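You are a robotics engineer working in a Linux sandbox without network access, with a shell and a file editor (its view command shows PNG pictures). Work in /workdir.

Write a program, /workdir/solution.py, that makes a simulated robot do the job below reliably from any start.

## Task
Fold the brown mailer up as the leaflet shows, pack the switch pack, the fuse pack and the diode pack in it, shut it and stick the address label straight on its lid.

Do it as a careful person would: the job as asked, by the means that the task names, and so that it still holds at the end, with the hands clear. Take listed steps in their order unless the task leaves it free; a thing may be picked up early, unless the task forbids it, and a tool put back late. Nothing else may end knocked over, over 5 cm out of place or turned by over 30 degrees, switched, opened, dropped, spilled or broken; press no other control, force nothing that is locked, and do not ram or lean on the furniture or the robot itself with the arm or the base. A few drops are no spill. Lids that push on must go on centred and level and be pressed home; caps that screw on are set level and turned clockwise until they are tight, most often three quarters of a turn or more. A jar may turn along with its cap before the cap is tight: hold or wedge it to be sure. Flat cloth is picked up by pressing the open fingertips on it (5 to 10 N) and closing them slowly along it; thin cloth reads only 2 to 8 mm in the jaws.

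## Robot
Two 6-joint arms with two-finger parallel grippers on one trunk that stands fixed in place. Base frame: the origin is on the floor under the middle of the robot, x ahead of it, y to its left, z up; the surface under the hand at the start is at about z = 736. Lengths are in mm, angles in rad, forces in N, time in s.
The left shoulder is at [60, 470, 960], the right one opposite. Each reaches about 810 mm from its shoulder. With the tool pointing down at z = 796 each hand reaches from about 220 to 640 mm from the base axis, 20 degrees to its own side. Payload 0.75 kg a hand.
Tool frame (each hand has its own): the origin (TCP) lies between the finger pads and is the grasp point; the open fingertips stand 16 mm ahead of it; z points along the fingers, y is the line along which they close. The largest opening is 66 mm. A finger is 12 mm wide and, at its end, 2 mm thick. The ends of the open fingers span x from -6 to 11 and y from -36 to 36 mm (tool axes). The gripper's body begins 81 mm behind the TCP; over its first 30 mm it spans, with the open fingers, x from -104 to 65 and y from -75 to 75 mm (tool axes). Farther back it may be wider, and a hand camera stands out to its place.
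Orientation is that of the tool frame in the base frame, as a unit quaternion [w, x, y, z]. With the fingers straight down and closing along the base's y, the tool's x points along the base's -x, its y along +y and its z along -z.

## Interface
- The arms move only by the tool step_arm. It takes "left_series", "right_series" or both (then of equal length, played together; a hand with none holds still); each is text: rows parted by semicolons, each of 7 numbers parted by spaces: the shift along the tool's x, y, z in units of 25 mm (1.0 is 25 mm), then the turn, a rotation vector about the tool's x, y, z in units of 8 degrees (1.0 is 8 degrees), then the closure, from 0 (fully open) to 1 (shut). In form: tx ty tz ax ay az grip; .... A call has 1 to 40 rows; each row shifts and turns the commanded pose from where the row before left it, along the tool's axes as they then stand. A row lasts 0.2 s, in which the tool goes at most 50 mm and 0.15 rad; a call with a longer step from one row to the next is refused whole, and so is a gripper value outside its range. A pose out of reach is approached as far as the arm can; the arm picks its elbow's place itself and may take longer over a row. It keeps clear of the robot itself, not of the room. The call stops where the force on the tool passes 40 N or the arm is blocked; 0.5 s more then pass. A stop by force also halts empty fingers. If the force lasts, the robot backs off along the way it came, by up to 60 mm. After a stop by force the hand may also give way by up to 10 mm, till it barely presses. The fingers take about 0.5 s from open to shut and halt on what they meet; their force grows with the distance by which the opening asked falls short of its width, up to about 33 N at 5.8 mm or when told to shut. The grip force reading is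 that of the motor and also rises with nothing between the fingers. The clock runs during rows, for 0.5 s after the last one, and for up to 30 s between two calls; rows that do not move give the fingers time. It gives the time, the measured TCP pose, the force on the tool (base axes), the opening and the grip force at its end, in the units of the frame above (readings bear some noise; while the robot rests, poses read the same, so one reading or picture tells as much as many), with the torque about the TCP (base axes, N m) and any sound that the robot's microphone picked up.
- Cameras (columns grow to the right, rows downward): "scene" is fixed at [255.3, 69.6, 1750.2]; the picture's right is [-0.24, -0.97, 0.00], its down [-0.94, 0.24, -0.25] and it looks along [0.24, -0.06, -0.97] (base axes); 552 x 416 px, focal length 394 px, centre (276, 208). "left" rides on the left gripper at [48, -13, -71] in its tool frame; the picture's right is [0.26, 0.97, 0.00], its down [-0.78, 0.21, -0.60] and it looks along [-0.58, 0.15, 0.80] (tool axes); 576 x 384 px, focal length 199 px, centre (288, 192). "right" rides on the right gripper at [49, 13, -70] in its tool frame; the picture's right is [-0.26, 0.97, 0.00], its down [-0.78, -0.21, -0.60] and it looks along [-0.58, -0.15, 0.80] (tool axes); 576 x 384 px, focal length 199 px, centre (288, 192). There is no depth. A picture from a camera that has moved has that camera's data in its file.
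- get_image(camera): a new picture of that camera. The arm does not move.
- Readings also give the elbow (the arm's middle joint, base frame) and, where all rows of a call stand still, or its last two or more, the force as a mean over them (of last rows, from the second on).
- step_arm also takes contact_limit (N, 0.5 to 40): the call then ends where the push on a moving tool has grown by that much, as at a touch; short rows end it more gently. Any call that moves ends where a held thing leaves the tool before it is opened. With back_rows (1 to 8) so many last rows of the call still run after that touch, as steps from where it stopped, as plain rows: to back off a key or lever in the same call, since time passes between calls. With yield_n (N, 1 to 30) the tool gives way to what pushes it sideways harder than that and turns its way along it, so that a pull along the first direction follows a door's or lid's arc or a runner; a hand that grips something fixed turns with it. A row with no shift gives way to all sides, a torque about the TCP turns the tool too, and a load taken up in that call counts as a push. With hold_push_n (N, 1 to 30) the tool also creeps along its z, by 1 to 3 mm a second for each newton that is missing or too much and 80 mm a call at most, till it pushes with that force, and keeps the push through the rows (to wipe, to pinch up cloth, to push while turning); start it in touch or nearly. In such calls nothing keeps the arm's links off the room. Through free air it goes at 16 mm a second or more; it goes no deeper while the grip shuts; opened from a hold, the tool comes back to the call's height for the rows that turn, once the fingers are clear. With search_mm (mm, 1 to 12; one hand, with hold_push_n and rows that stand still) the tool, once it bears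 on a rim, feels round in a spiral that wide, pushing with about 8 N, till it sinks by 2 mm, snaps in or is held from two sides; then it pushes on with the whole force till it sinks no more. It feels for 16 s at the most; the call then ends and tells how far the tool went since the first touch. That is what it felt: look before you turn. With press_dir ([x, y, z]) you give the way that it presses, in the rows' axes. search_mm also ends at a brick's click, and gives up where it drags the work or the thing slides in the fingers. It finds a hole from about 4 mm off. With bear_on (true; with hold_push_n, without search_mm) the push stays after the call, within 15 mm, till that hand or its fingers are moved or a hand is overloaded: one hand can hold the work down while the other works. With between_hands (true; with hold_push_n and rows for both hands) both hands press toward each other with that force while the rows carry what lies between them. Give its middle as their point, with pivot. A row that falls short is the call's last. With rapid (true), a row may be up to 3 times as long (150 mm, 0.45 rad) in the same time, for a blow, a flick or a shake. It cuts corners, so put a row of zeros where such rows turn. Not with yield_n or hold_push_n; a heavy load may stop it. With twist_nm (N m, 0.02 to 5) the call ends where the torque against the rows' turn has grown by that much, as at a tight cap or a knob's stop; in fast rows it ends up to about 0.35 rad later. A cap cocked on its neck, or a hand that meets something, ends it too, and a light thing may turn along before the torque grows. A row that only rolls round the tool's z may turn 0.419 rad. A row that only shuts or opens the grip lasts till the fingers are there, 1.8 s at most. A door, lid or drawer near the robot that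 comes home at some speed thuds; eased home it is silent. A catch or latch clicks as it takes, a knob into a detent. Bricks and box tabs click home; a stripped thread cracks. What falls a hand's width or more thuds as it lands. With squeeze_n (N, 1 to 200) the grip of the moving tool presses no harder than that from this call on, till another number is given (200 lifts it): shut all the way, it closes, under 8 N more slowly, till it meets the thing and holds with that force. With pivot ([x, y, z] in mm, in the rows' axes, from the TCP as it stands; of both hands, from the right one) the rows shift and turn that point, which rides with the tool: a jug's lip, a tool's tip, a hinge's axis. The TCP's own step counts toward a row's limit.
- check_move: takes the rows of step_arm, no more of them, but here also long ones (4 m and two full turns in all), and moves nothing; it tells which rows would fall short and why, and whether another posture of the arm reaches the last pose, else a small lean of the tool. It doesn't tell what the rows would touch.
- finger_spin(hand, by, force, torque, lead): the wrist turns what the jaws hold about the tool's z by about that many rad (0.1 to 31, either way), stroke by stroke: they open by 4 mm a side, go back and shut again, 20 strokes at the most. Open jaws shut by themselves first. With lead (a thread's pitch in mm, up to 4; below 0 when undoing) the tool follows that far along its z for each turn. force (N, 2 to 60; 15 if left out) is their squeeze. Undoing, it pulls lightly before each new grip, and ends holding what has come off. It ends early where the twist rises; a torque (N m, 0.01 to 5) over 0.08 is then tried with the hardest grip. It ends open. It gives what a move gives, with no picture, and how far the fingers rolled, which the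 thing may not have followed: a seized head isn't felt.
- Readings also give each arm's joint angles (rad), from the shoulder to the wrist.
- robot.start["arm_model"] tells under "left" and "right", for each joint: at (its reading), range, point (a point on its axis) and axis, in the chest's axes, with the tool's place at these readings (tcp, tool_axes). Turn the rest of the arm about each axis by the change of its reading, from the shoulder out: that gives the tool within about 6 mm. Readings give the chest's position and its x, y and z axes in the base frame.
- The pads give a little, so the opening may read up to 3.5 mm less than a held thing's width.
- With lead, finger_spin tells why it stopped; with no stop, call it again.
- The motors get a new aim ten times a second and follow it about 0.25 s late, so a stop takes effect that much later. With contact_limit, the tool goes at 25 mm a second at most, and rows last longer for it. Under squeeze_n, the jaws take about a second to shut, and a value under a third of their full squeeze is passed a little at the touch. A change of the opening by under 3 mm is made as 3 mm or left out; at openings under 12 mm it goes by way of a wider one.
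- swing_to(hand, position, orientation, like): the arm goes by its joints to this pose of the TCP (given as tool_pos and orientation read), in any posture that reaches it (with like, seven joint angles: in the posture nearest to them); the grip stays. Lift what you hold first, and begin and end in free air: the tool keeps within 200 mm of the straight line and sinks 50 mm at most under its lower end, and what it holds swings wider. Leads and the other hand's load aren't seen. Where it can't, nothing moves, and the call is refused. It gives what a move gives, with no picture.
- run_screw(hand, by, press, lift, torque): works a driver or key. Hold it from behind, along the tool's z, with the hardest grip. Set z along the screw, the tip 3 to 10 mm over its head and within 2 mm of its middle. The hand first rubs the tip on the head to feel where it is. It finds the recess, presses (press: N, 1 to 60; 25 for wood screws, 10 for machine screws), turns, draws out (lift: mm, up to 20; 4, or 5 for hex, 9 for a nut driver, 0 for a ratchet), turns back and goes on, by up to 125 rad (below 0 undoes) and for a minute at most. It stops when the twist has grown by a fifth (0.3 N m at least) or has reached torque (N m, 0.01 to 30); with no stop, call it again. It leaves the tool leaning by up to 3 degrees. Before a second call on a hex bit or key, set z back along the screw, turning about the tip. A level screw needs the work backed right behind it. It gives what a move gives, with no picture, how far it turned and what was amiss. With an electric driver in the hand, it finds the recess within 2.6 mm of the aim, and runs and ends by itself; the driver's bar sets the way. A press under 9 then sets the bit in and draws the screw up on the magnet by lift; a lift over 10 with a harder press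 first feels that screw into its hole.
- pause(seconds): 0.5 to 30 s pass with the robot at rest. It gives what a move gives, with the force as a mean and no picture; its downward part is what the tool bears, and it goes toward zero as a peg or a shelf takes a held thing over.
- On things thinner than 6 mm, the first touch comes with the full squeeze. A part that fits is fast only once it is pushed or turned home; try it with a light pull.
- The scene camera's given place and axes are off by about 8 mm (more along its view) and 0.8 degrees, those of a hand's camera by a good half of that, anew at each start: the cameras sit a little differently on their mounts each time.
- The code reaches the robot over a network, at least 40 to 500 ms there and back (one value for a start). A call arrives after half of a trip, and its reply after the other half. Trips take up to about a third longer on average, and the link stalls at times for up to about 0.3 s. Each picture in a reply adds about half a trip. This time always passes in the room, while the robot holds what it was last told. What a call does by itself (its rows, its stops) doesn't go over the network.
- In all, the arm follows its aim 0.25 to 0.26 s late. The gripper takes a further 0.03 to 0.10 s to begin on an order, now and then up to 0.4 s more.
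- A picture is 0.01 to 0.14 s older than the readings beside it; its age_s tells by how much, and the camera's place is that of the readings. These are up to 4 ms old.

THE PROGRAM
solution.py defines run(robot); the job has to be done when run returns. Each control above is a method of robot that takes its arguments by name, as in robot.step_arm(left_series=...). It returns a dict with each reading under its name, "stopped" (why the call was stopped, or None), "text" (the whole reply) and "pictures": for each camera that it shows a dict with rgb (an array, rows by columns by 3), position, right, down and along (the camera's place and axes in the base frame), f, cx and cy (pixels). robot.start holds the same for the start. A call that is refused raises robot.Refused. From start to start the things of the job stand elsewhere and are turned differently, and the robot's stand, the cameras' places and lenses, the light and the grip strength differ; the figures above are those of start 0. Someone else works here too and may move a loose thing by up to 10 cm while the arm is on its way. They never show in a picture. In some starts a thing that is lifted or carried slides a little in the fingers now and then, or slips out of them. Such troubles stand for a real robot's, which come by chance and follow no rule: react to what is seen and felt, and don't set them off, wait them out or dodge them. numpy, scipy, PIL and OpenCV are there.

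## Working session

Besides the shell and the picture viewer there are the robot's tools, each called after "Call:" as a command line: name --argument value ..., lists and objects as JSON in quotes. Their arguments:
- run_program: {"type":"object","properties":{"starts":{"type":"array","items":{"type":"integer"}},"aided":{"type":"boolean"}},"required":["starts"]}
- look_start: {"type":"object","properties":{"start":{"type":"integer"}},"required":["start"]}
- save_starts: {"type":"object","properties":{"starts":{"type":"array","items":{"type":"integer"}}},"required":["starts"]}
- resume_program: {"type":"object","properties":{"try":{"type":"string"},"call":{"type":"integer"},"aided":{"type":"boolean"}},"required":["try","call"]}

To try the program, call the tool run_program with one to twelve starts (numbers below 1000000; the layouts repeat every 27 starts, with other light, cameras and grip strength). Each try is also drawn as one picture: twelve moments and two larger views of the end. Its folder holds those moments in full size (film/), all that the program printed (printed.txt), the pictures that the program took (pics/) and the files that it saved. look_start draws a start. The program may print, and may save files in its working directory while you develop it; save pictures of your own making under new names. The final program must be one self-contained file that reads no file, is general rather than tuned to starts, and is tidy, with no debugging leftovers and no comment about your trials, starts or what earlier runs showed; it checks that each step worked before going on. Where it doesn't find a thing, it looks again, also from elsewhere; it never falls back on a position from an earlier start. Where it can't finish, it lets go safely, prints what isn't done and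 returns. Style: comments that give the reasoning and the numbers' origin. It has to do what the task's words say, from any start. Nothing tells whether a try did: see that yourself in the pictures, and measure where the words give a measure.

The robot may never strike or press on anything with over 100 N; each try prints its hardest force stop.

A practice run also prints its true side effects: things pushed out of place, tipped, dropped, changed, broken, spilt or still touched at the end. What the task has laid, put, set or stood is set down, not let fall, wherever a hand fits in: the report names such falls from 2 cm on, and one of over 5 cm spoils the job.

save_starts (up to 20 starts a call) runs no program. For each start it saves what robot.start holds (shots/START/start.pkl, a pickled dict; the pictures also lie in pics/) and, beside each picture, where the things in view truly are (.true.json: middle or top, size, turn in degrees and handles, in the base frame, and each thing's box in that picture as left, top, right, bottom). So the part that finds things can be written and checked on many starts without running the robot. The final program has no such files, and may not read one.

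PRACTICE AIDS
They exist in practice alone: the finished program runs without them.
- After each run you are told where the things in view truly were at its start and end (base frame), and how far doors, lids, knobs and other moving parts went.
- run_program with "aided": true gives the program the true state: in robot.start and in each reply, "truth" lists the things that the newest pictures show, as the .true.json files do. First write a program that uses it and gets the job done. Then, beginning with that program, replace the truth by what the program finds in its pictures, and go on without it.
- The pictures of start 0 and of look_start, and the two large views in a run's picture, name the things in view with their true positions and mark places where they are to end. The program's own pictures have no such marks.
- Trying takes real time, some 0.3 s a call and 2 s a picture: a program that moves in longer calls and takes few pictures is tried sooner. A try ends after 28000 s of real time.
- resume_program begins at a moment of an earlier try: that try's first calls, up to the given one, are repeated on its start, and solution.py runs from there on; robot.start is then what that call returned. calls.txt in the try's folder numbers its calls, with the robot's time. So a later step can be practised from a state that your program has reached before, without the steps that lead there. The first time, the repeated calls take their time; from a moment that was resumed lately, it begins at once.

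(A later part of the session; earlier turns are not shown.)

```bash
cd /workdir && cat src/20_mailer.py; cat w.sh go.sh; cat dev/x_one.py dev/opts.py; ./w.sh '1[03][167]' 'shut lid'
```

```text
# ---------------------------------------------------------------------------
# The mailer
# ---------------------------------------------------------------------------
# Its frame lies on the table under the middle of the bottom, with x along the
# long side and y toward the lid.  The outlines are the die-cut shape of the
# flat blank in that frame.  Hinges lie halfway up the card, and their angles
# count from flat (0) toward the finished box (90).

CARD = 3.0
MID = CARD / 2
BOX_HEIGHT = 65.0
SIDES, ENDS = {'right': 1, 'left': -1}, {'back': 1, 'front': -1}


def opposite(side):
    return 'left' if side == 'right' else 'right'


def side_panels(side):
    return [f'{side} {part}' for part in ('outer wall', 'wall top', 'inner wall')]


def ears_of(side):
    return [f'{side} {end} ear' for end in ENDS]


def held_by(side):
    """The hinges that stand square once this side is home."""
    return [*side_panels(side), *ears_of(side), 'back wall', 'front wall']


Panel = namedtuple('Panel', 'parent hinge outward outline')


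def mirrored(half):
    return half + [(-x, y) for x, y in half[::-1] if x]


def die_cut():
    panels = {}

    def add(name, parent, hinge, outward, outline, flip=(1, 1)):
        outline = np.array(outline, float) * flip
        if cv2.contourArea(outline.astype(np.float32), True) < 0:
            outline = outline[::-1]
        panels[name] = Panel(parent, np.r_[np.multiply(hinge, flip), MID],
                             np.r_[np.multiply(outward, flip), 0.0], outline)

    # The bottom's angle is how far the mailer is tipped up about its back edge.
    add('bottom', None, (0, 51.5), (0, -1), mirrored([(83.2, -51.5), (83.2, 51.5)]))
    add('front wall', 'bottom', (0, -51.5), (0, -1),
        mirrored([(0, -103.3), (7.5, -106.2), (11.3, -114.3), (80, -114.3), (80, -51.5)]))
    add('back wall', 'bottom', (0, 51.5), (0, 1), mirrored([(80, 51.5), (80, 114.5)]))
    add('lid', 'back wall', (0, 114.5), (0, 1), mirrored([(72.3, 114.5), (72.3, 213.8)]))
    add('tuck', 'lid', (0, 213.8), (0, 1),
        mirrored([(67.5, 213.8), (67.5, 251), (64.9, 261), (57.5, 268.3), (47.5, 271)]))
    for side, sx in SIDES.items():
        for end, sy in ENDS.items():
            add(f'{side} {end} ear', f'{end} wall', (80, 83), (1, 0),
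                [(80, 54.8), (124.5, 54.8), (127.5, 58), (127.5, 96.5), (102.5, 111.2), (80, 112.5)], (sx, sy))
        add(f'{side} outer wall', 'bottom', (83.2, 0), (1, 0),
            [(83.2, -53), (146.4, -53), (146.4, 53), (83.2, 53)], (sx, 1))
        add(f'{side} wall top', f'{side} outer wall', (146.4, 0), (1, 0),
            [(146.4, -49.5), (153, -49.5), (153, 49.5), (146.4, 49.5)], (sx, 1))
        add(f'{side} inner wall', f'{side} wall top', (153, 0), (1, 0),
            [(153, -49), (215, -46), (215, 46), (153, 49)], (sx, 1))
        add(f'{side} wing', 'lid', (72.3, 163), (1, 0),
            [(72.3, 116.9), (88, 121.3), (98, 127), (112.3, 140.6), (125.9, 159.4), (125.9, 188.9),
             (72.3, 208.3)], (sx, 1))
    return panels


PANELS = die_cut()
NAMES = list(PANELS)


def hinge_axis(name):
    return np.cross(PANELS[name].outward, Z)


def carried_by(name):
    """The panel and all that hang on it."""
    return [name] + [n for child in NAMES if PANELS[child].parent == name for n in carried_by(child)]


def edge_samples(spacing=4.0):
    """Points along every panel's outline: their panel, place and outward normal."""
    rows = []
    for index, panel in enumerate(PANELS.values()):
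        for a, b in zip(panel.outline, np.roll(panel.outline, -1, 0)):
            count = int(norm(b - a) / spacing)
            along = unit(b - a)
            rows += [[index, *(a + (b - a) * (k + 1) / (count + 1)), MID, along[1], -along[0], 0]
                     for k in range(count)]
    rows = np.array(rows)
    return rows[:, 0].astype(int), rows[:, 1:4], rows[:, 4:]


def panel_chart(scale=2, reach=280):
    """A function that tells which panel a point of the flat blank is on (-1: none)."""
    chart = np.zeros((2 * reach * scale,) * 2, np.uint8)
    for index, panel in enumerate(PANELS.values()):
        cv2.fillPoly(chart, [np.rint((panel.outline + reach) * scale).astype(np.int32)], index + 1)

    def lookup(points):
        cell = np.clip(np.rint((points[..., :2] + reach) * scale), 0, len(chart) - 1).astype(int)
        return chart[cell[..., 1], cell[..., 0]].astype(int) - 1
    return lookup


def hull_sides(outline):
    """The outward normals of a convex hull's sides, and a point on each."""
    hull = cv2.convexHull(outline.astype(np.float32))[:, 0]
    hull = np.c_[hull, np.zeros(len(hull))]
    return unit(np.cross(np.roll(hull, -1, 0) - hull, Z)), hull


EDGE_PANEL, EDGE_POINT, EDGE_NORMAL = edge_samples()
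panel_at = panel_chart()
# The hinge that an edge lies on (-1: none).  It bears the name of the later of its two panels.
EDGE_HINGE = np.array([max(own, beyond) if beyond >= 0 else -1
                       for own, beyond in zip(EDGE_PANEL, panel_at(EDGE_POINT + 0.8 * EDGE_NORMAL))])
PANEL_SIDES = {name: hull_sides(panel.outline) for name, panel in PANELS.items()}


class Mailer:
    """Where the mailer lies and how far each of its hinges is bent."""

    def __init__(self, pose=np.eye(4), angles=None):
        self.pose = pose
        self.angles = {**dict.fromkeys(NAMES, 0.0), **(angles or {})}
        self.frame = {None: pose}
        for name, panel in PANELS.items():
            self.frame[name] = self.frame[panel.parent] @ turn(hinge_axis(name), self.angles[name], panel.hinge)
        self.frames = np.array([self.frame[name] for name in NAMES])

    def at(self, pose):
        return Mailer(pose, self.angles)

    def bent(self, angles):
        return Mailer(self.pose, {**self.angles, **dict(angles)})

    def slope(self, name):
        """The sum of the hinges' angles from the bottom out to this panel."""
        return self.angles[name] + self.slope(PANELS[name].parent) if name else 0.0

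    def locked(self, side):
        """Whether this side's wall is rolled in all the way."""
        return self.slope(f'{side} inner wall') > 255

    @property
    def shut(self):
        return self.slope('lid') > 176

    def corners(self, name):
        outline = PANELS[name].outline
        return apply(self.frame[name], np.c_[outline, np.full(len(outline), MID)])

    def cast(self, eye, points):
        """For rays from the eye through the points: the first panel hit (-1: none)
        and how far behind the point that is."""
        back = inverse(self.frames)
        start = apply(back, eye)[:, None]
        ray = (points - eye) @ self.frames[:, :3, :3]
        share = (MID - start[..., 2]) / np.where(abs(ray[..., 2]) < 1e-9, 1e-9, ray[..., 2])
        hit = panel_at(start + share[..., None] * ray) == np.arange(len(NAMES))[:, None]
        share = np.where(hit & (share > 0), share, np.inf)
        first = share.min(0)
        return np.where(first < np.inf, share.argmin(0), -1), (first - 1) * norm(points - eye)

    def distance(self, points, names=NAMES):
        """From each point to the nearest of these panels; it comes out a little short off their corners."""
        flat = np.ascontiguousarray(points.reshape(-1, 3).T, np.float32)
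        nearest = np.full(flat.shape[1], np.inf, np.float32)
        for name in names:
            normals, corners = PANEL_SIDES[name]
            normals = rotate(self.frame[name], np.vstack([Z, normals]))
            offsets = dot(normals, apply(self.frame[name], np.vstack([MID * Z, corners])))
            beyond = np.float32(normals) @ flat - np.float32(offsets)[:, None]
            nearest = np.minimum(nearest, np.maximum(abs(beyond[0]) - MID, 0) ** 2 + beyond[1:].max(0, initial=0) ** 2)
        return np.sqrt(nearest).reshape(points.shape[:-1])
#!/bin/bash
# w.sh runs pattern : ways and outcomes of a step
cd /workdir; for d in runs/$1*; do grep -e engage -e FOLD -e ' look 2' $d/log.txt | awk '/ look /{l=$6} / engage /{$1=$2=$3="";e=l $0} /FOLD/{$1=$2=$3="";print e,$0;e=""}' | grep -e "$2" | sed "s/^/${d:5} /; s/_start/:/; s/ el0//g; s/ f0//g; s/\.[0-9]//g; s/  */ /g" | cut -c1-${W:-170}; done
#!/bin/bash
# go.sh tail state : build and dry-run
cd /workdir; [ -n "$2" ] && echo "${@:2}" > dev/resume.txt; python3 build.py dev/aid.py dev/$1.py && python3 dev/mock.py | tail -${N:-14} | cut -c1-200
# repeats just the next step(s), with a fine trace; PICS = take both hand pictures every so many rows
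exec(open('/workdir/dev/x_job.py').read().split('def main')[0])
exec(open('/workdir/dev/opts.py').read())
def main(robot):
    b=begin(robot,Job)
    if 'FINE' in globals(): fine(FINE,ROWS)
    elif ROWS: fine('perform',ROWS); globals()['_perform']=Handler.perform
    if PICS and 'MOCK' not in globals():
        play=Rig.play
        def p(s,c):
            for i in range(0,len(c),ROWS):
                play(s,c[i:i+ROWS])
                if len(c)>20 and CALL_ROWS==ROWS: [s.view(a) for a in s.arms]
        Rig.play=lambda s,c: p(s,c) if CALL_ROWS==ROWS else play(s,c)
    for i in range(COUNT):
        st=b.steps_left()
        try: st[0].action() if st[0].action else b.fold(st[0],st[1:])
        except Setback as e: log('SETBACK',e); 
    save(b,'')
ROWS=0; PICS=0; COUNT=1
101:6 R@[30,214,0] az80 r90 L@[-80,-30,66] az-150 el43 r270 723 shut lid @727 -> lid91 tuck88 Lt88 Li91
101:9 R@[30,214,0] az70 r90 L@[-80,-30,66] az-120 el43 r270 709 shut lid @713 -> lid79 tuck98 Lt92 Li87
101:9 730 shut lid ->
101:9 732 shut lid ->
101:9 734 shut lid ->
101:9 736 shut lid ->
101:9 738 shut lid ->
106:32 (434,-96)/-130 R@[30,214,0] az80 r90 L@[-81,-30,66] az-150 el43 r270 716 shut lid @720 ERR738[tuck+11] > lid91 tuck88 Lt93 Li87
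106:33 (413,-170)/-128 R@[30,214,0] az80 r90 L@[-81,-30,66] az-150 el43 r180 677 shut lid @681 > lid91 tuck88
106:37 (406,-167)/-130 R@[30,214,0] az80 r90 L@[-81,-30,66] az-150 el43 r270 564 shut lid @568 > lid91 tuck88 Lt89 Li91
106:38 (404,-150)/-131 R@[30,214,0] az80 r90 L@[-81,-30,66] az-150 el43 r270 614 shut lid @618 > lid91 tuck88 Lt91 Li88
106:42 (367,-168)/-141 R@[30,214,0] az70 r90 L@[-81,-30,66] az-150 el43 r135 753 shut lid @757 ERR776[tuck+21] > lid91 tuck88
106:46 (393,-196)/-130 R@[30,214,0] az80 r90 L@[-81,-30,66] az-150 el43 r90 920 shut lid @924 > lid91 tuck88 Lt91 Li88
106:47 (370,-176)/-138 R@[30,214,0] az70 r90 L@[-81,-30,66] az-150 el43 r135 837 shut lid @841 > lid91 tuck88
106:48 (452,-136)/-130 R@[30,214,0] az80 r90 L@[-81,-30,66] az-150 el43 r270 635 shut lid @639 > lid91 tuck88 Lt90 Li89
107:28 (417,-150)/-129 R@[30,214,0] az80 r90 L@[-81,-30,66] az-150 el43 r270 716 shut lid @720 > lid91 tuck88 Lt95 Li84
107:29 (448,-132)/-130 R@[30,214,0] az70 r90 L@[-81,-30,66] az-150 el43 r135 556 shut lid @560 > lid31 tuck98 Lt94 Li85
107:30 (435,-168)/-130 R@[30,214,0] az80 r90 L@[-81,-30,66] az-150 el43 r90 578 shut lid @582 ERR601[tuck+9] > lid91 tuck88
107:36 (388,-211)/-130 R@[30,214,0] az80 r90 L@[-81,-30,66] az-150 el43 r90 674 shut lid @679 ERR697[tuck+11] > lid91 tuck88 Lt92 Li87
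107:39 (434,-138)/-130 R@[30,214,0] az80 r90 L@[-81,-30,66] az-150 el43 r270 738 shut lid @742 ERR764[tuck+9] > lid91 tuck88 Lt91 Li89
107:40 (408,-152)/-129 R@[30,214,0] az80 r90 L@[-81,-30,66] az-150 el43 r270 676 shut lid @680 > lid91 tuck88 Lt93 Li86 Lw94
107:43 (417,-155)/-129 R@[30,214,0] az80 r90 L@[-81,-30,66] az-150 el43 r270 611 shut lid @615 > lid91 tuck88 Lt92 Li88
107:44 674 shut lid >
107:44 681 shut lid >
107:44 688 shut lid >
107:44 695 shut lid >
107:44 702 shut lid >
107:44 709 shut lid >
107:45 (452,-113)/-129 R@[30,214,0] az80 r90 L@[-81,-30,66] az-150 el43 r270 660 shut lid @664 ERR683[tuck+16] > lid91 tuck88
107:50 (450,95)/-49 L@[-30,214,0] az100 r270 R@[81,-30,66] az-30 el43 r90 817 shut lid @821 > lid91 tuck88 Rt95 Ri84
131:51 (401,-78)/-139 R@[30,214,0] az80 r90 L@[-82,-36,66] az-150 el32 r225 568 shut lid t @581 > lid92 tuck88
131:52 (319,-198)/-130 R@[-30,214,0] az70 r90 L@[-82,10,66] az-150 el32 r225 802 shut lid t @816 > lid91 tuck88
131:53 (470,-89)/-129 R@[30,214,0] az70 r90 L@[-82,-36,66] az-150 el54 r225 537 shut lid @541 > lid91 tuck88
131:61 (397,99)/-60 L@[-30,214,0] az100 r270 R@[82,-36,66] az-0 el43 r90 599 shut lid t @614 > lid91 tuck88
131:69 (392,159)/-40 L@[-30,214,0] az100 r270 R@[82,-36,66] az-30 el32 r180 660 shut lid @664 > lid91 tuck88
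131:71 (431,-130)/-129 R@[30,214,0] az80 r90 L@[-82,-36,66] az-150 el32 r225 580 shut lid @584 > lid91 tuck88
131:76 (468,-138)/-129 R@[30,214,0] az80 r90 L@[-82,-36,66] az-150 el32 r180 572 shut lid @576 > lid91 tuck88
131:77 (472,111)/-46 L@[-30,214,0] az100 r270 R@[82,-36,66] az-30 el32 r180 600 shut lid @604 > lid91 tuck88
131:81 (437,-40)/-130 R@[30,214,0] az80 r90 L@[-82,10,66] az-150 el32 r225 676 shut lid t @691 > lid50
131:81 (442,-45)/-124 R@[30,214,0] az80 r90 L@[-82,10,66] az-150 el32 r225 730 shut lid @734 >
131:81 (444,-45)/-123 R@[30,214,0] az90 r90 L@[-82,-36,66] az180 el32 r135 759 shut lid @763 >
131:81 (446,-46)/-122 R@[30,214,0] az90 r90 L@[-82,-36,66] az180 el32 r225 787 shut lid @792 >
131:81 (447,-47)/-120 R@[30,214,0] az80 r90 L@[-82,-15,66] az-150 el32 r225 816 shut lid @820 >
131:81 (438,-55)/-120 R@[-30,214,0] az70 r90 L@[-82,-15,66] az180 el43 r270 849 shut lid @853 > Lt89 Li90
131:85 (449,-126)/-131 R@[30,214,0] az80 r90 L@[-82,-36,66] az-150 el32 r225 562 shut lid @566 > lid49 tuck54 Lt95 Li85
131:85 (444,-123)/-135 R@[30,214,0] az80 r90 L@[-82,-36,66] az-150 el32 r225 593 shut lid @597 >
131:85 (454,-126)/-128 R@[30,214,0] az80 r90 L@[-82,-36,66] az-150 el32 r225 623 shut lid @627 >
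131:85 (464,-128)/-122 R@[30,214,0] az80 r90 L@[-82,-36,66] az-150 el32 r180 653 shut lid @657 >
131:85 (477,-129)/-114 R@[30,214,0] az80 r90 L@[-82,-36,66] az-150 el32 r225 682 shut lid @686 >
131:85 (488,-129)/-107 R@[30,214,0] az80 r90 L@[-82,-15,66] az-150 el32 r225 712 shut lid @716 >
```

```bash
cd /workdir && ls runs/131_start85 | head -50; cd dev; cat tr4.py | head -40; python3 tr4.py 131_start85 562 625
```

```text
calls.txt
film
film.png
log.pkl
log.txt
pics
printed.txt
solution.py
state_112.gz
state_135.gz
state_138.gz
state_149.gz
state_153.gz
state_176.gz
state_189.gz
state_207.gz
state_211.gz
state_231.gz
state_235.gz
state_252.gz
state_257.gz
state_276.gz
state_281.gz
state_299.gz
state_304.gz
state_321.gz
state_325.gz
state_344.gz
state_348.gz
state_367.gz
state_371.gz
state_392.gz
state_411.gz
state_417.gz
state_454.gz
state_460.gz
state_470.gz
state_478.gz
state_496.gz
state_517.gz
state_52.gz
state_521.gz
state_54.gz
state_540.gz
state_552.gz
state_562.gz
state_566.gz
state_585.gz
state_593.gz
state_597.gz
"""tr4.py run first last : both fingertips in the TRUE mailer frame (yaw only), forces, widths, changed angles"""
import sys,pickle; sys.path.insert(0,'/workdir'); from solution import *
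h=open(f'/workdir/runs/{sys.argv[1]}/log.pkl','rb'); a,b=map(int,sys.argv[2:4]); old={}
while True:
    try: e=pickle.load(h)
    except EOFError: break
    if not a<=e['n']<=b or e['call']=='get_image': continue
    m,A=e['true']; P=e['mailer'][0]; T=lying(*m['centre'][:2],P[2,3],m['yaw']); o=[]
    for n in ('left','right'):
        sent,q,sense,push,zero,trim,foot,mount=e['cmd'][n]
        rep=pose_of(Rotation.from_quat(np.roll(e[n+'_orientation'],-1)).as_matrix(),e[n+'_tool_pos'])
        tool=foot@forward(SHOULDER[n],backward(SHOULDER[n],rep)+zero); want=foot@forward(SHOULDER[n],q)
        I=lambda v:','.join('%d'%round(x) for x in v)
        if norm(apply(inverse(P)@tool,TIP))<300: o.append(f"{n[0]} {I(apply(inverse(P)@tool,TIP))} e{I(rotate(inverse(P),apply(tool,TIP)-apply(want,TIP)))} f{I(rotate(inverse(P),e[n+'_wrist_force']))} w{e[n+'_gripper_width']:.0f}")
    D=inverse(P)@T
    print(e['n'],f"M{I(D[:2,3])},{m['centre'][2]-P[2,3]:.0f}/{yaw_of(D):.0f}/{m['tilt']:.0f}",*o,*[f'{SHORT[k]}{v:.0f}' for k,v in A.items() if old and abs(v-old[k])>1.5]); old=A
563 M5,1,2/-1/0 l -95,-43,101 e0,-2,-4 f0,5,3 w0 r 35,71,188 e-2,0,1 f7,-5,3 w60
567 M3,0,2/-0/0 l -95,-43,104 e1,-1,-2 f2,-19,3 w0 r 32,70,187 e-2,0,0 f7,-5,2 w60
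568 M3,0,2/-0/0 l -79,-35,76 e1,-2,-1 f0,-18,5 w0 r 32,70,187 e-2,0,0 f8,-5,1 w60
569 M3,0,2/-0/0 l -79,-34,77 e1,-1,1 f2,-19,3 w0 r 32,70,187 e-2,0,0 f7,-6,3 w60
570 M3,0,2/-0/0 l -79,-35,71 e1,-2,0 f-1,-1,11 w0 r 32,70,187 e-2,0,0 f8,-6,2 w60
571 M3,0,2/-0/0 l -79,-35,70 e1,-2,-1 f0,8,11 w0 r 32,70,187 e-2,0,0 f7,-5,1 w60 Lt94 Li86
574 M0,-1,2/-0/0 l -83,-37,69 e1,-2,-1 f1,-2,11 w0 r 36,70,186 e0,-1,-1 f-17,12,-3 w60
575 M0,-1,2/-0/0 l -83,-37,69 e1,-2,-1 f1,-1,11 w0 r 30,43,166 e-1,0,3 f-14,10,-3 w60
576 M0,-1,2/-0/0 l -83,-37,69 e1,-2,-1 f2,-3,11 w0 r 30,43,163 e-1,-1,0 f1,-2,3 w60
577 M0,-2,2/-0/0 l -83,-37,69 e1,-2,-1 f1,-2,11 w0 r 29,38,160 e-1,1,1 f-15,12,-5 w60
578 M2,-5,2/-3/0 l -83,-37,69 e1,-2,-1 f1,-1,10 w0 r 29,-48,63 e-11,17,-67 f-10,3,16 w66 lid86
579 M2,-6,2/-3/0 l -83,-37,69 e2,-3,-1 f0,-1,11 w0 r 40,-64,129 e0,1,-2 f-5,0,-3 w66 lid49 tuck54
580 M2,-6,2/-3/0 l -96,-47,109 e1,-1,4 f-1,20,-5 w0 r 40,-64,129 e-1,0,-1 f-5,1,-4 w66
581 M2,-6,2/-3/0 l -122,-78,138 e0,0,-3 f1,-16,0 w66 r 40,-64,129 e-1,0,-1 f-6,0,-4 w66
582 M2,-6,2/-3/0 l -122,-78,138 e0,0,-3 f1,-15,0 w66 r 49,-70,205 e-1,-1,0 f2,0,-7 w66
586 M4,2,2/-0/0 l -126,-82,184 e2,-1,6 f1,0,-6 w66 r 54,-60,207 e-1,-1,0 f1,0,-8 w66
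587 M4,2,2/-0/0
589 M3,4,2/-0/0 l -84,-186,199 e-2,0,0 f0,-10,2 w66
590 M3,4,2/-0/0 l -84,-186,199 e-2,0,0 f0,-9,1 w66 r 70,22,178 e1,2,-2 f11,-3,0 w66
594 M4,2,2/-0/0 l -97,-42,106 e-2,0,0 f-2,1,3 w0 r 35,-19,163 e-2,1,0 f13,-2,-1 w59
598 M3,2,2/0/0 l -96,-44,104 e-1,-2,-2 f3,-20,3 w0 r 35,-18,163 e-2,1,0 f13,-1,-2 w59
599 M3,2,2/0/0 l -81,-34,75 e-1,-1,-2 f1,-19,4 w0 r 35,-18,164 e-2,1,0 f14,-2,-2 w59
600 M3,2,2/0/0 l -81,-33,77 e0,0,0 f3,-21,3 w0 r 35,-18,164 e-2,1,0 f14,-2,-2 w59
601 M3,2,2/0/0 l -81,-34,70 e0,-1,-1 f-1,6,10 w0 r 35,-18,164 e-2,1,0 f14,-1,-2 w59
602 M3,2,2/0/0 l -81,-34,70 e0,-1,0 f3,-12,13 w0 r 35,-18,164 e-2,1,0 f14,-2,-2 w59
605 M3,2,2/0/0 l -81,-34,69 e0,-1,0 f2,-12,13 w0 r 35,-19,163 e-2,1,0 f-16,3,-1 w59
606 M3,2,2/0/0 l -81,-34,69 e0,-1,0 f3,-11,13 w0 r 30,-27,124 e-1,-1,1 f-3,2,4 w59
607 M3,2,2/0/0 l -81,-34,69 e0,-1,0 f2,-12,13 w0 r 29,-28,116 e-1,0,2 f-2,1,4 w59
608 M-1,10,2/6/0 l -80,-33,69 e1,-1,0 f-2,14,12 w0 r 41,-65,130 e0,-1,0 f2,0,-7 w66 tuck51
609 M-1,10,2/6/0 l -94,-43,109 e1,-1,4 f-3,22,-6 w0 r 41,-65,130 e0,-1,0 f2,0,-7 w66
610 M-1,10,2/6/0 l -48,-113,105 e-1,1,3 f-2,14,-6 w66 r 41,-65,130 e0,-1,0 f1,2,-7 w66
611 M-1,10,2/6/0 l -48,-113,105 e-1,1,3 f-2,14,-6 w66 r 32,-25,136 e0,-1,0 f16,1,-2 w66
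615 M3,0,2/-1/0 l -73,-123,143 e0,0,2 f0,16,-6 w66 r 31,-38,136 e0,-1,0 f15,-2,-2 w66
616 M3,0,2/-1/0 l -73,-123,143 e0,0,2 f1,16,-6 w66 r 31,-39,179 e-1,1,-1 f3,0,-7 w66
617 M3,0,2/-1/0
619 M4,3,2/-1/0 l -65,-166,234 e1,0,1 f-4,-10,-1 w66
620 M4,3,2/-1/0 l -65,-166,234 e1,0,1 f-4,-10,-1 w66 r 58,3,200 e-1,1,-1 f13,-3,-2 w66
624 M5,1,2/-1/0 l -95,-43,104 e0,-1,-1 f1,-18,3 w0 r 37,-22,161 e0,0,0 f12,-3,-1 w61
```

```bash
cd /workdir && echo 'ROWS=3; PICS=1; COUNT=1' > dev/opts.py && ./go.sh x_one 131_start85/state_562 && grep -n '^56[0-9]' runs/131_start85/calls.txt | head; cat dev/x_job.py; sed -n 1,200p dev/aid.py
```

```text
563 1260s engage R@[30,214,0] az80 el0 r90 f0 L@[-82,-36,66] az-150 el32 r225 f0
575 1289s FOLD 562 shut lid @563 > 
560:560 1254.3 s get_image
561:561 1254.7 s get_image
562:562 1255.2 s get_image
563:563 1263.8 s step_arm
564:564 1264.1 s get_image
565:565 1264.5 s get_image
566:566 1264.9 s get_image
567:567 1267.0 s step_arm
568:568 1268.6 s step_arm
569:569 1270.0 s step_arm
def main(robot):
    b=begin(robot,Job); b.work(); b.finish(); log('DONE',f'{time.time()-SPY.t0:.0f}s real')
def errs(b):
    if not SPY.truth: return ''
    T=SPY.angles(); M=b.mailer.angles; f=lambda A,n:A.get(n,0)+(A.get(PANELS[n].parent,0) if 'inner' in n else 0)
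    e=' '.join(f'{SHORT[n]}{f(M,n)-f(T,n):+.0f}' for n in NAMES if 'top' not in n and abs(f(M,n)-f(T,n))>8); m=SPY.truth['brown mailer']
    d=norm(b.mailer.corners('bottom').mean(0)[:2]-m['centre'][:2]); y=wrap(yaw_of(b.mailer.pose)-m['yaw'])
    return e+(f' d{d:.0f}/{y:.0f}' if d>11 or abs(y)>4 else '')
LAST=['']
def show_look(b,r,*a,**k):
    e=errs(b); key=re.sub(r'[-+0-9]','',e)
    if e and key!=LAST[0]: INFO.append(f'ERR{SPY.n}[{e}]')
    LAST[0]=key
    return f'{len(a)} fit{r:.0f} {ps(b.mailer.pose)} {astr(b.mailer.angles)} | {e}'
trace(Bench,'look',show_look)
trace(Bench,'fit_arms',lambda b,r,s:f'{len(s)} sightings')
trace(Handler,'drag',lambda b,r,parts,track:ps(track[-1]))
trace(Handler,'engage',lambda b,r,*a,**k:' '.join(map(wstr,r)))
def begin(robot,cls):
    global B
    if robot.start['time']>1:
        B=b=cls.__new__(cls); b.rig=Rig.__new__(Rig); b.rig.robot=Spy(robot); b.rig.left,b.rig.right=b.rig.arms=[Arm.__new__(Arm) for _ in range(2)]; load(b)
    else:
        B=b=cls(Spy(robot))
        b.set_up(); save(b,'cal')
    return b
def run(robot):
    try: main(robot)
    except Exception: log(' < '.join(f'{f.name}:{f.lineno}' for f in traceback.extract_tb(sys.exc_info()[2])[::-1]),repr(sys.exc_info()[1]))
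    raise SystemExit('test')
trace(Handler,'tow',lambda b,r,parts,track:wstr(parts[0])+ps(track[-1]))
def fine(name,rows=8):
    """log the true angles every few rows of this method"""
    f=getattr(Handler,name)
    def g(b,*a,**k):
        global CALL_ROWS
        CALL_ROWS=rows; take=Rig.take; seen=[SPY.angles()]; o=[]
        def t(s,r):
            take(s,r); A=SPY.angles(); d={n:v for n,v in A.items() if abs(v-seen[0].get(n,0))>2.5}
            if d: seen[0].update(d); m=SPY.truth['brown mailer']; o.append(' '.join(f'{SHORT[k]}{v:.0f}' for k,v in d.items())+(f" T{m['tilt']:.0f}" if m['tilt']>1.5 else ''))
        Rig.take=t
        try: return f(b,*a,**k)
        finally:
            CALL_ROWS=40; Rig.take=take
            if o: log(name,'|'.join(o))
    setattr(Handler,name,g)
def _rec(b,*a,f=Job.recover):
    save(b,''); INFO[:]=[]; f(b,*a)
    if INFO: log('recover',*INFO)
Job.recover=_rec
def tpk(b,n):
    t=SPY.truth.get('address label' if n=='label' else n)
    return f"{apply(inverse(b.mailer.pose),t['centre']).round().astype(int).tolist()}/{wrap(t['yaw']-yaw_of(b.mailer.pose),180):.0f}/{t.get('tilt',0):.0f}".replace(' ','') if t else ''
INFO=[]
trace(Packer,'pick_up',lambda b,r,n,p:INFO.append(f"pick{SPY.n}{p.arm.name[0]}"))
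trace(Packer,'find',lambda b,r,n:INFO.append(f'seen{(inverse(b.mailer.pose)@r)[:2,3].round().astype(int).tolist()}/{wrap(yaw_of(inverse(b.mailer.pose)@r),180):.0f} {tpk(b,n)}'))
_fold=Job.fold; _deliver=Job.deliver; _perform=Job.perform
def fold(b,step,f):
    ang=lambda:SPY.angles() if SPY.truth else b.mailer.angles
    save(b,''); A=ang(); n=SPY.n; INFO[:]=[]
    try: _fold(b,step,f)
    finally: log('FOLD',n,step.name.replace('the ','').replace('fold ','').replace('right','R').replace('left','L'),*INFO,'>',' '.join(f'{SHORT[k]}{v:.0f}' for k,v in ang().items() if abs(v-A.get(k,0))>5))
def perform(b,*a):
    save(b,''); INFO.append(f'@{SPY.n}'); _perform(b,*a)
def deliver(b,n):
    save(b,''); k=SPY.n; INFO[:]=[]
    try: _deliver(b,n)
    finally: log('DELIVER',k,n,*INFO)
Job.fold=fold; Job.deliver=deliver; Job.perform=perform
trace(Handler,'drag',lambda b,r,parts,track:INFO.append('dD'[len(parts)-1]))
trace(Handler,'tow',lambda b,r,parts,track:INFO.append('t'))
def print(*a,file=None):
    import builtins
    builtins.print(*a,file=file) if file or not str(a[:1]).startswith("('While") else log('SETBACK',str(a[0]).split(': ',1)[-1].split('(')[0])
```

Call:
resume_program --try "131_start85" --call 562 --aided true

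```text
start 85: the program crashed; ended at 1328 s after 76 calls; force stops 0; side effects: none; picture: runs/132_start85/film.png
truly, at the start (base frame, mm): brown mailer middle [393.0, 41.0, 744.0], turned -86.0 degrees; switch pack middle [369.0, 359.0, 750.0], turned 76.0 degrees; brown mailer inside top [397.0, 42.0, 745.0], turned -86.0 degrees; fuse pack middle [673.0, 184.0, 750.0], turned -175.0 degrees; diode pack middle [496.0, 347.0, 750.0], turned -70.0 degrees; address label middle [620.0, 309.0, 818.0], turned -89.0 degrees; brown mailer front wall middle [310.0, 35.0, 744.0], turned to 0.0 degrees (shut 90.0, open 0.0); brown mailer right front ear middle [319.0, -67.0, 744.0], turned to -0.0 degrees (shut 90.0, open 0.0); brown mailer right outer wall middle [401.0, -73.0, 744.0], turned to -0.0 degrees (shut 90.0, open 0.0); brown mailer left front ear middle [303.0, 137.0, 744.0], turned to -0.0 degrees (shut 90.0, open 0.0); brown mailer right wall top middle [404.0, -108.0, 744.0], turned to -0.0 degrees (shut 90.0, open 0.0); brown mailer left outer wall middle [384.0, 156.0, 744.0], turned to -0.0 degrees (shut 90.0, open 0.0); brown mailer right inner wall middle [407.0, -142.0, 744.0], turned to -0.0 degrees (shut 90.0, open 0.0); brown mailer back wall middle [476.0, 48.0, 744.0], turned to -0.0 degrees (shut 90.0, open 0.0); brown mailer right back ear middle [482.0, -55.0, 744.0], turned to 0.0 degrees (shut 90.0, open 0.0); brown mailer left wall top middle [381.0, 191.0, 744.0], turned to -0.0 degrees (shut 90.0, open 0.0)
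truly, at the end (base frame, mm): brown mailer middle [444.0, -128.0, 744.0], turned -134.0 degrees; switch pack middle [469.0, -106.0, 753.0], turned 134.0 degrees; brown mailer inside top [447.0, -131.0, 745.0], turned -134.0 degrees; fuse pack middle [442.0, -130.0, 753.0], turned 134.0 degrees; diode pack middle [415.0, -154.0, 753.0], turned -47.0 degrees; address label middle [620.0, 309.0, 818.0], turned -89.0 degrees; brown mailer left lid wing middle [492.0, -74.0, 818.0], turned to 91.4 degrees (shut 90.0, open 0.0); brown mailer tuck flap middle [404.0, -89.0, 856.0], turned to 57.4 degrees (shut 90.0, open 0.0); brown mailer left wall top middle [500.0, -70.0, 807.0], turned to 93.0 degrees (shut 90.0, open 0.0); brown mailer right lid wing middle [392.0, -177.0, 818.0], turned to 91.3 degrees (shut 90.0, open 0.0); brown mailer lid middle [452.0, -135.0, 836.0], turned to 52.7 degrees (shut 90.0, open 0.0); brown mailer right wall top middle [389.0, -185.0, 807.0], turned to 83.8 degrees (shut 90.0, open 0.0); brown mailer left outer wall middle [503.0, -68.0, 775.0], turned to 89.6 degrees (shut 90.0, open 0.0); brown mailer right inner wall middle [391.0, -183.0, 777.0], turned to 95.5 degrees (shut 90.0, open 0.0); brown mailer right outer wall middle [386.0, -188.0, 775.0], turned to 89.6 degrees (shut 90.0, open 0.0); brown mailer front wall middle [408.0, -92.0, 775.0], turned to 90.7 degrees (shut 90.0, open 0.0)
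truly, parts that move: brown mailer front wall turns from 90 (shut) to 0 (open) degrees: 0 at the start, -0.3 to 136.1 on the way, 90.7 at the end; brown mailer right front ear turns from 90 (shut) to 0 (open) degrees: -0 at the start, -2 to 129.5 on the way, 89.5 at the end; brown mailer right outer wall turns from 90 (shut) to 0 (open) degrees: -0 at the start, -0 to 90.4 on the way, 89.6 at the end; brown mailer left front ear turns from 90 (shut) to 0 (open) degrees: -0 at the start, -2 to 118 on the way, 89.5 at the end; brown mailer right wall top turns from 90 (shut) to 0 (open) degrees: -0 at the start, -0 to 137 on the way, 83.8 at the end; brown mailer left outer wall turns from 90 (shut) to 0 (open) degrees: -0 at the start, -0 to 90.4 on the way, 89.6 at the end; brown mailer right inner wall turns from 90 (shut) to 0 (open) degrees: -0 at the start, -0 to 99.9 on the way, 95.5 at the end; brown mailer back wall turns from 90 (shut) to 0 (open) degrees: -0 at the start, -0 to 139.5 on the way, 91 at the end
test
```

```bash
cd /workdir && cat runs/132_start85/log.txt | cut -c1-900; cd dev; python3 tr4.py 132_start85 585 630 | cut -c1-160; ls ../runs/132_start85/pics | wc -l; ls ../runs/132_start85/pics | tail -80 | tr '\n' ' '
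```

```text
562 1255s SAVED 
566 1262s look 2 fit683 (450.1,-126.2)/-131.5 F90 B90 lid3 tuck44 RBe90 RFe90 Ro90 Rt90 Ri90 Rw94 LBe90 LFe90 Lo90 Lt90 Li90 Lw92 | 
566 1262s engage R@[30,214,0] az80 el0 r90 f0 L@[-82,-36,66] az-150 el32 r225 f0
566 1262s SAVED 
574 1271s look 1 fit365 (450.2,-128.1)/-131.4 F90 B90 lid3 tuck44 RBe90 RFe90 Ro90 Rt90 Ri90 Rw94 LBe90 LFe90 Lo90 Lt90 Li90 Lw92 | 
633 1322s perform Lt91 Li89|lid5 tuck59|tuck85|lid10 tuck112|lid14 tuck116|lid24|lid39 tuck121|lid52|lid58 tuck115|tuck86|lid70 tuck71|lid82|lid86 tuck54|tuck51|lid57 tuck57|lid53
638 1327s look 2 fit623 (446.3,-123.2)/-133.3 F90 B90 lid54 tuck55 RBe90 RFe90 Ro90 Rt90 Ri90 Rw92 LBe90 LFe90 Lo90 Lt90 Li90 Lw94 | 
638 1327s FOLD 562 shut lid @566 > lid53 tuck57 Lt93 Li86
638 1327s SETBACK it has not worked
638 1327s SAVED 
585 M2,-1,2/-1/0 l -82,-35,69 e1,-1,-1 f-1,14,10 w0 r 28,25,139 e-13,90,9 f-12,5,4 w43
588 M2,-1,2/-1/0 l -82,-35,69 e1,-1,-1 f0,14,10 w0 r 27,13,132 e-13,77,1 f-13,5,2 w43 lid14 tuck116
591 M2,-1,2/-1/0 l -82,-35,69 e1,-1,-1 f-2,13,10 w0 r 27,1,122 e-14,66,-8 f-13,3,2 w43 lid24 tuck118
594 M2,-1,2/-1/0 l -82,-35,69 e1,-1,-1 f-1,15,9 w0 r 27,-9,107 e-14,55,-23 f-3,0,9 w42 lid39 tuck121
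597 M2,-1,2/-1/0 l -82,-35,69 e1,-1,-1 f-1,14,10 w0 r 26,-17,93 e-14,47,-37 f0,1,6 w42 lid52
600 M2,-1,2/-1/0 l -82,-35,69 e1,-1,-1 f-1,13,10 w0 r 28,-22,85 e-13,42,-46 f-13,-2,0 w48 lid58 tuck115
603 M2,-3,2/-1/0 l -82,-36,69 e1,-1,-1 f0,13,9 w0 r 27,-33,87 e-13,32,-43 f-9,0,1 w63 lid60 tuck86
606 M3,-3,2/-2/0 l -82,-36,69 e1,-1,-1 f-1,13,9 w0 r 28,-41,79 e-12,24,-51 f1,2,6 w66 lid70 tuck71
609 M3,-4,2/-3/0 l -82,-36,69 e1,-1,-1 f-1,12,9 w0 r 27,-47,68 e-14,17,-62 f-3,2,6 w66 lid82 tuck69
612 M3,-4,2/-3/0 l -82,-36,69 e1,-1,-1 f-2,13,9 w0 r 27,-48,64 e-13,16,-67 f-11,3,15 w66 lid86 tuck54
615 M3,-4,2/-3/0 l -82,-36,69 e1,-1,-1 f0,13,9 w0 r 27,-48,64 e-13,16,-67 f-10,3,14 w66 tuck52
618 M3,-4,2/-3/0 l -82,-36,69 e1,-1,-1 f-1,12,10 w0 r 28,-48,63 e-13,16,-67 f-10,4,13 w66
621 M3,-4,2/-3/0 l -82,-36,69 e1,-1,-1 f-1,12,10 w0 r 28,-48,63 e-13,16,-67 f-10,4,14 w66
624 M4,-5,2/-3/0 l -82,-36,69 e1,-1,-1 f-1,13,11 w0 r 40,-61,106 e-1,4,-25 f1,1,-6 w66 lid57 tuck57
627 M4,-5,2/-3/0 l -82,-36,69 e1,-1,-1 f-1,12,10 w0 r 39,-63,129 e-2,2,-2 f2,2,-7 w66 lid53
630 M4,-5,2/-3/0 l -81,-36,74 e15,8,-31 f0,13,-7 w0 r 39,-63,129 e-2,1,-1 f1,1,-7 w66
86
622_left.json 622_left.png 629_scene.json 629_scene.png 630_right.json 630_right.png 636_left.json 636_left.png 637_right.json 637_right.png 639_left.json 639_left.png 640_right.json 640_right.png 642_left.json 642_left.png 643_right.json 643_right.png 645_left.json 645_left.png 646_right.json 646_right.png 648_left.json 648_left.png 649_right.json 649_right.png 651_left.json 651_left.png 652_right.json 652_right.png 654_left.json 654_left.png 655_right.json 655_right.png 657_left.json 657_left.png 658_right.json 658_right.png 660_left.json 660_left.png 661_right.json 661_right.png 663_left.json 663_left.png 664_right.json 664_right.png 666_left.json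 666_left.png 667_right.json 667_right.png 669_left.json 669_left.png 670_right.json 670_right.png 672_left.json 672_left.png 673_right.json 673_right.png 675_left.json 675_left.png 676_right.json 676_right.png 678_left.json 678_left.png 679_right.json 679_right.png 681_left.json 681_left.png 682_right.json 682_right.png 684_left.json 684_left.png 685_right.json 685_right.png 692_scene.json 692_scene.png 693_left.json 693_left.png 694_right.json 694_right.png 
```

```bash
cd /workdir/dev; P=../runs/132_start85/pics; python3 sheet.py 3 0.9 $P/651_left.png $P/654_left.png $P/657_left.png $P/660_left.png $P/663_left.png $P/669_left.png $P/654_right.png $P/657_right.png $P/660_right.png
```

```text
Traceback (most recent call last):
  File "/workdir/dev/sheet.py", line 12, in <module>
    sheet(sys.argv[3:],cols=int(sys.argv[1]),scale=float(sys.argv[2]))
    ~~~~~^^^^^^^^^^^^^^^^^^^^^^^^^^^^^^^^^^^^^^^^^^^^^^^^^^^^^^^^^^^^^
  File "/workdir/dev/sheet.py", line 4, in sheet
    ims=[Image.open(f).convert('RGB') for f in files]
         ~~~~~~~~~~^^^
FileNotFoundError: [Errno 2] No such file or directory: '../runs/132_start85/pics/654_right.png'
```

View /workdir/dev/v/s.png

```text
The path /workdir/dev/v/s.png does not exist. Please provide a valid path.
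```

```bash
cd /workdir; P=runs/132_start85/pics; python3 dev/sheet.py 3 0.9 $P/651_left.png $P/654_left.png $P/657_left.png $P/660_left.png $P/663_left.png $P/669_left.png $P/655_right.png $P/658_right.png $P/661_right.png
```

```text
(no output)
```

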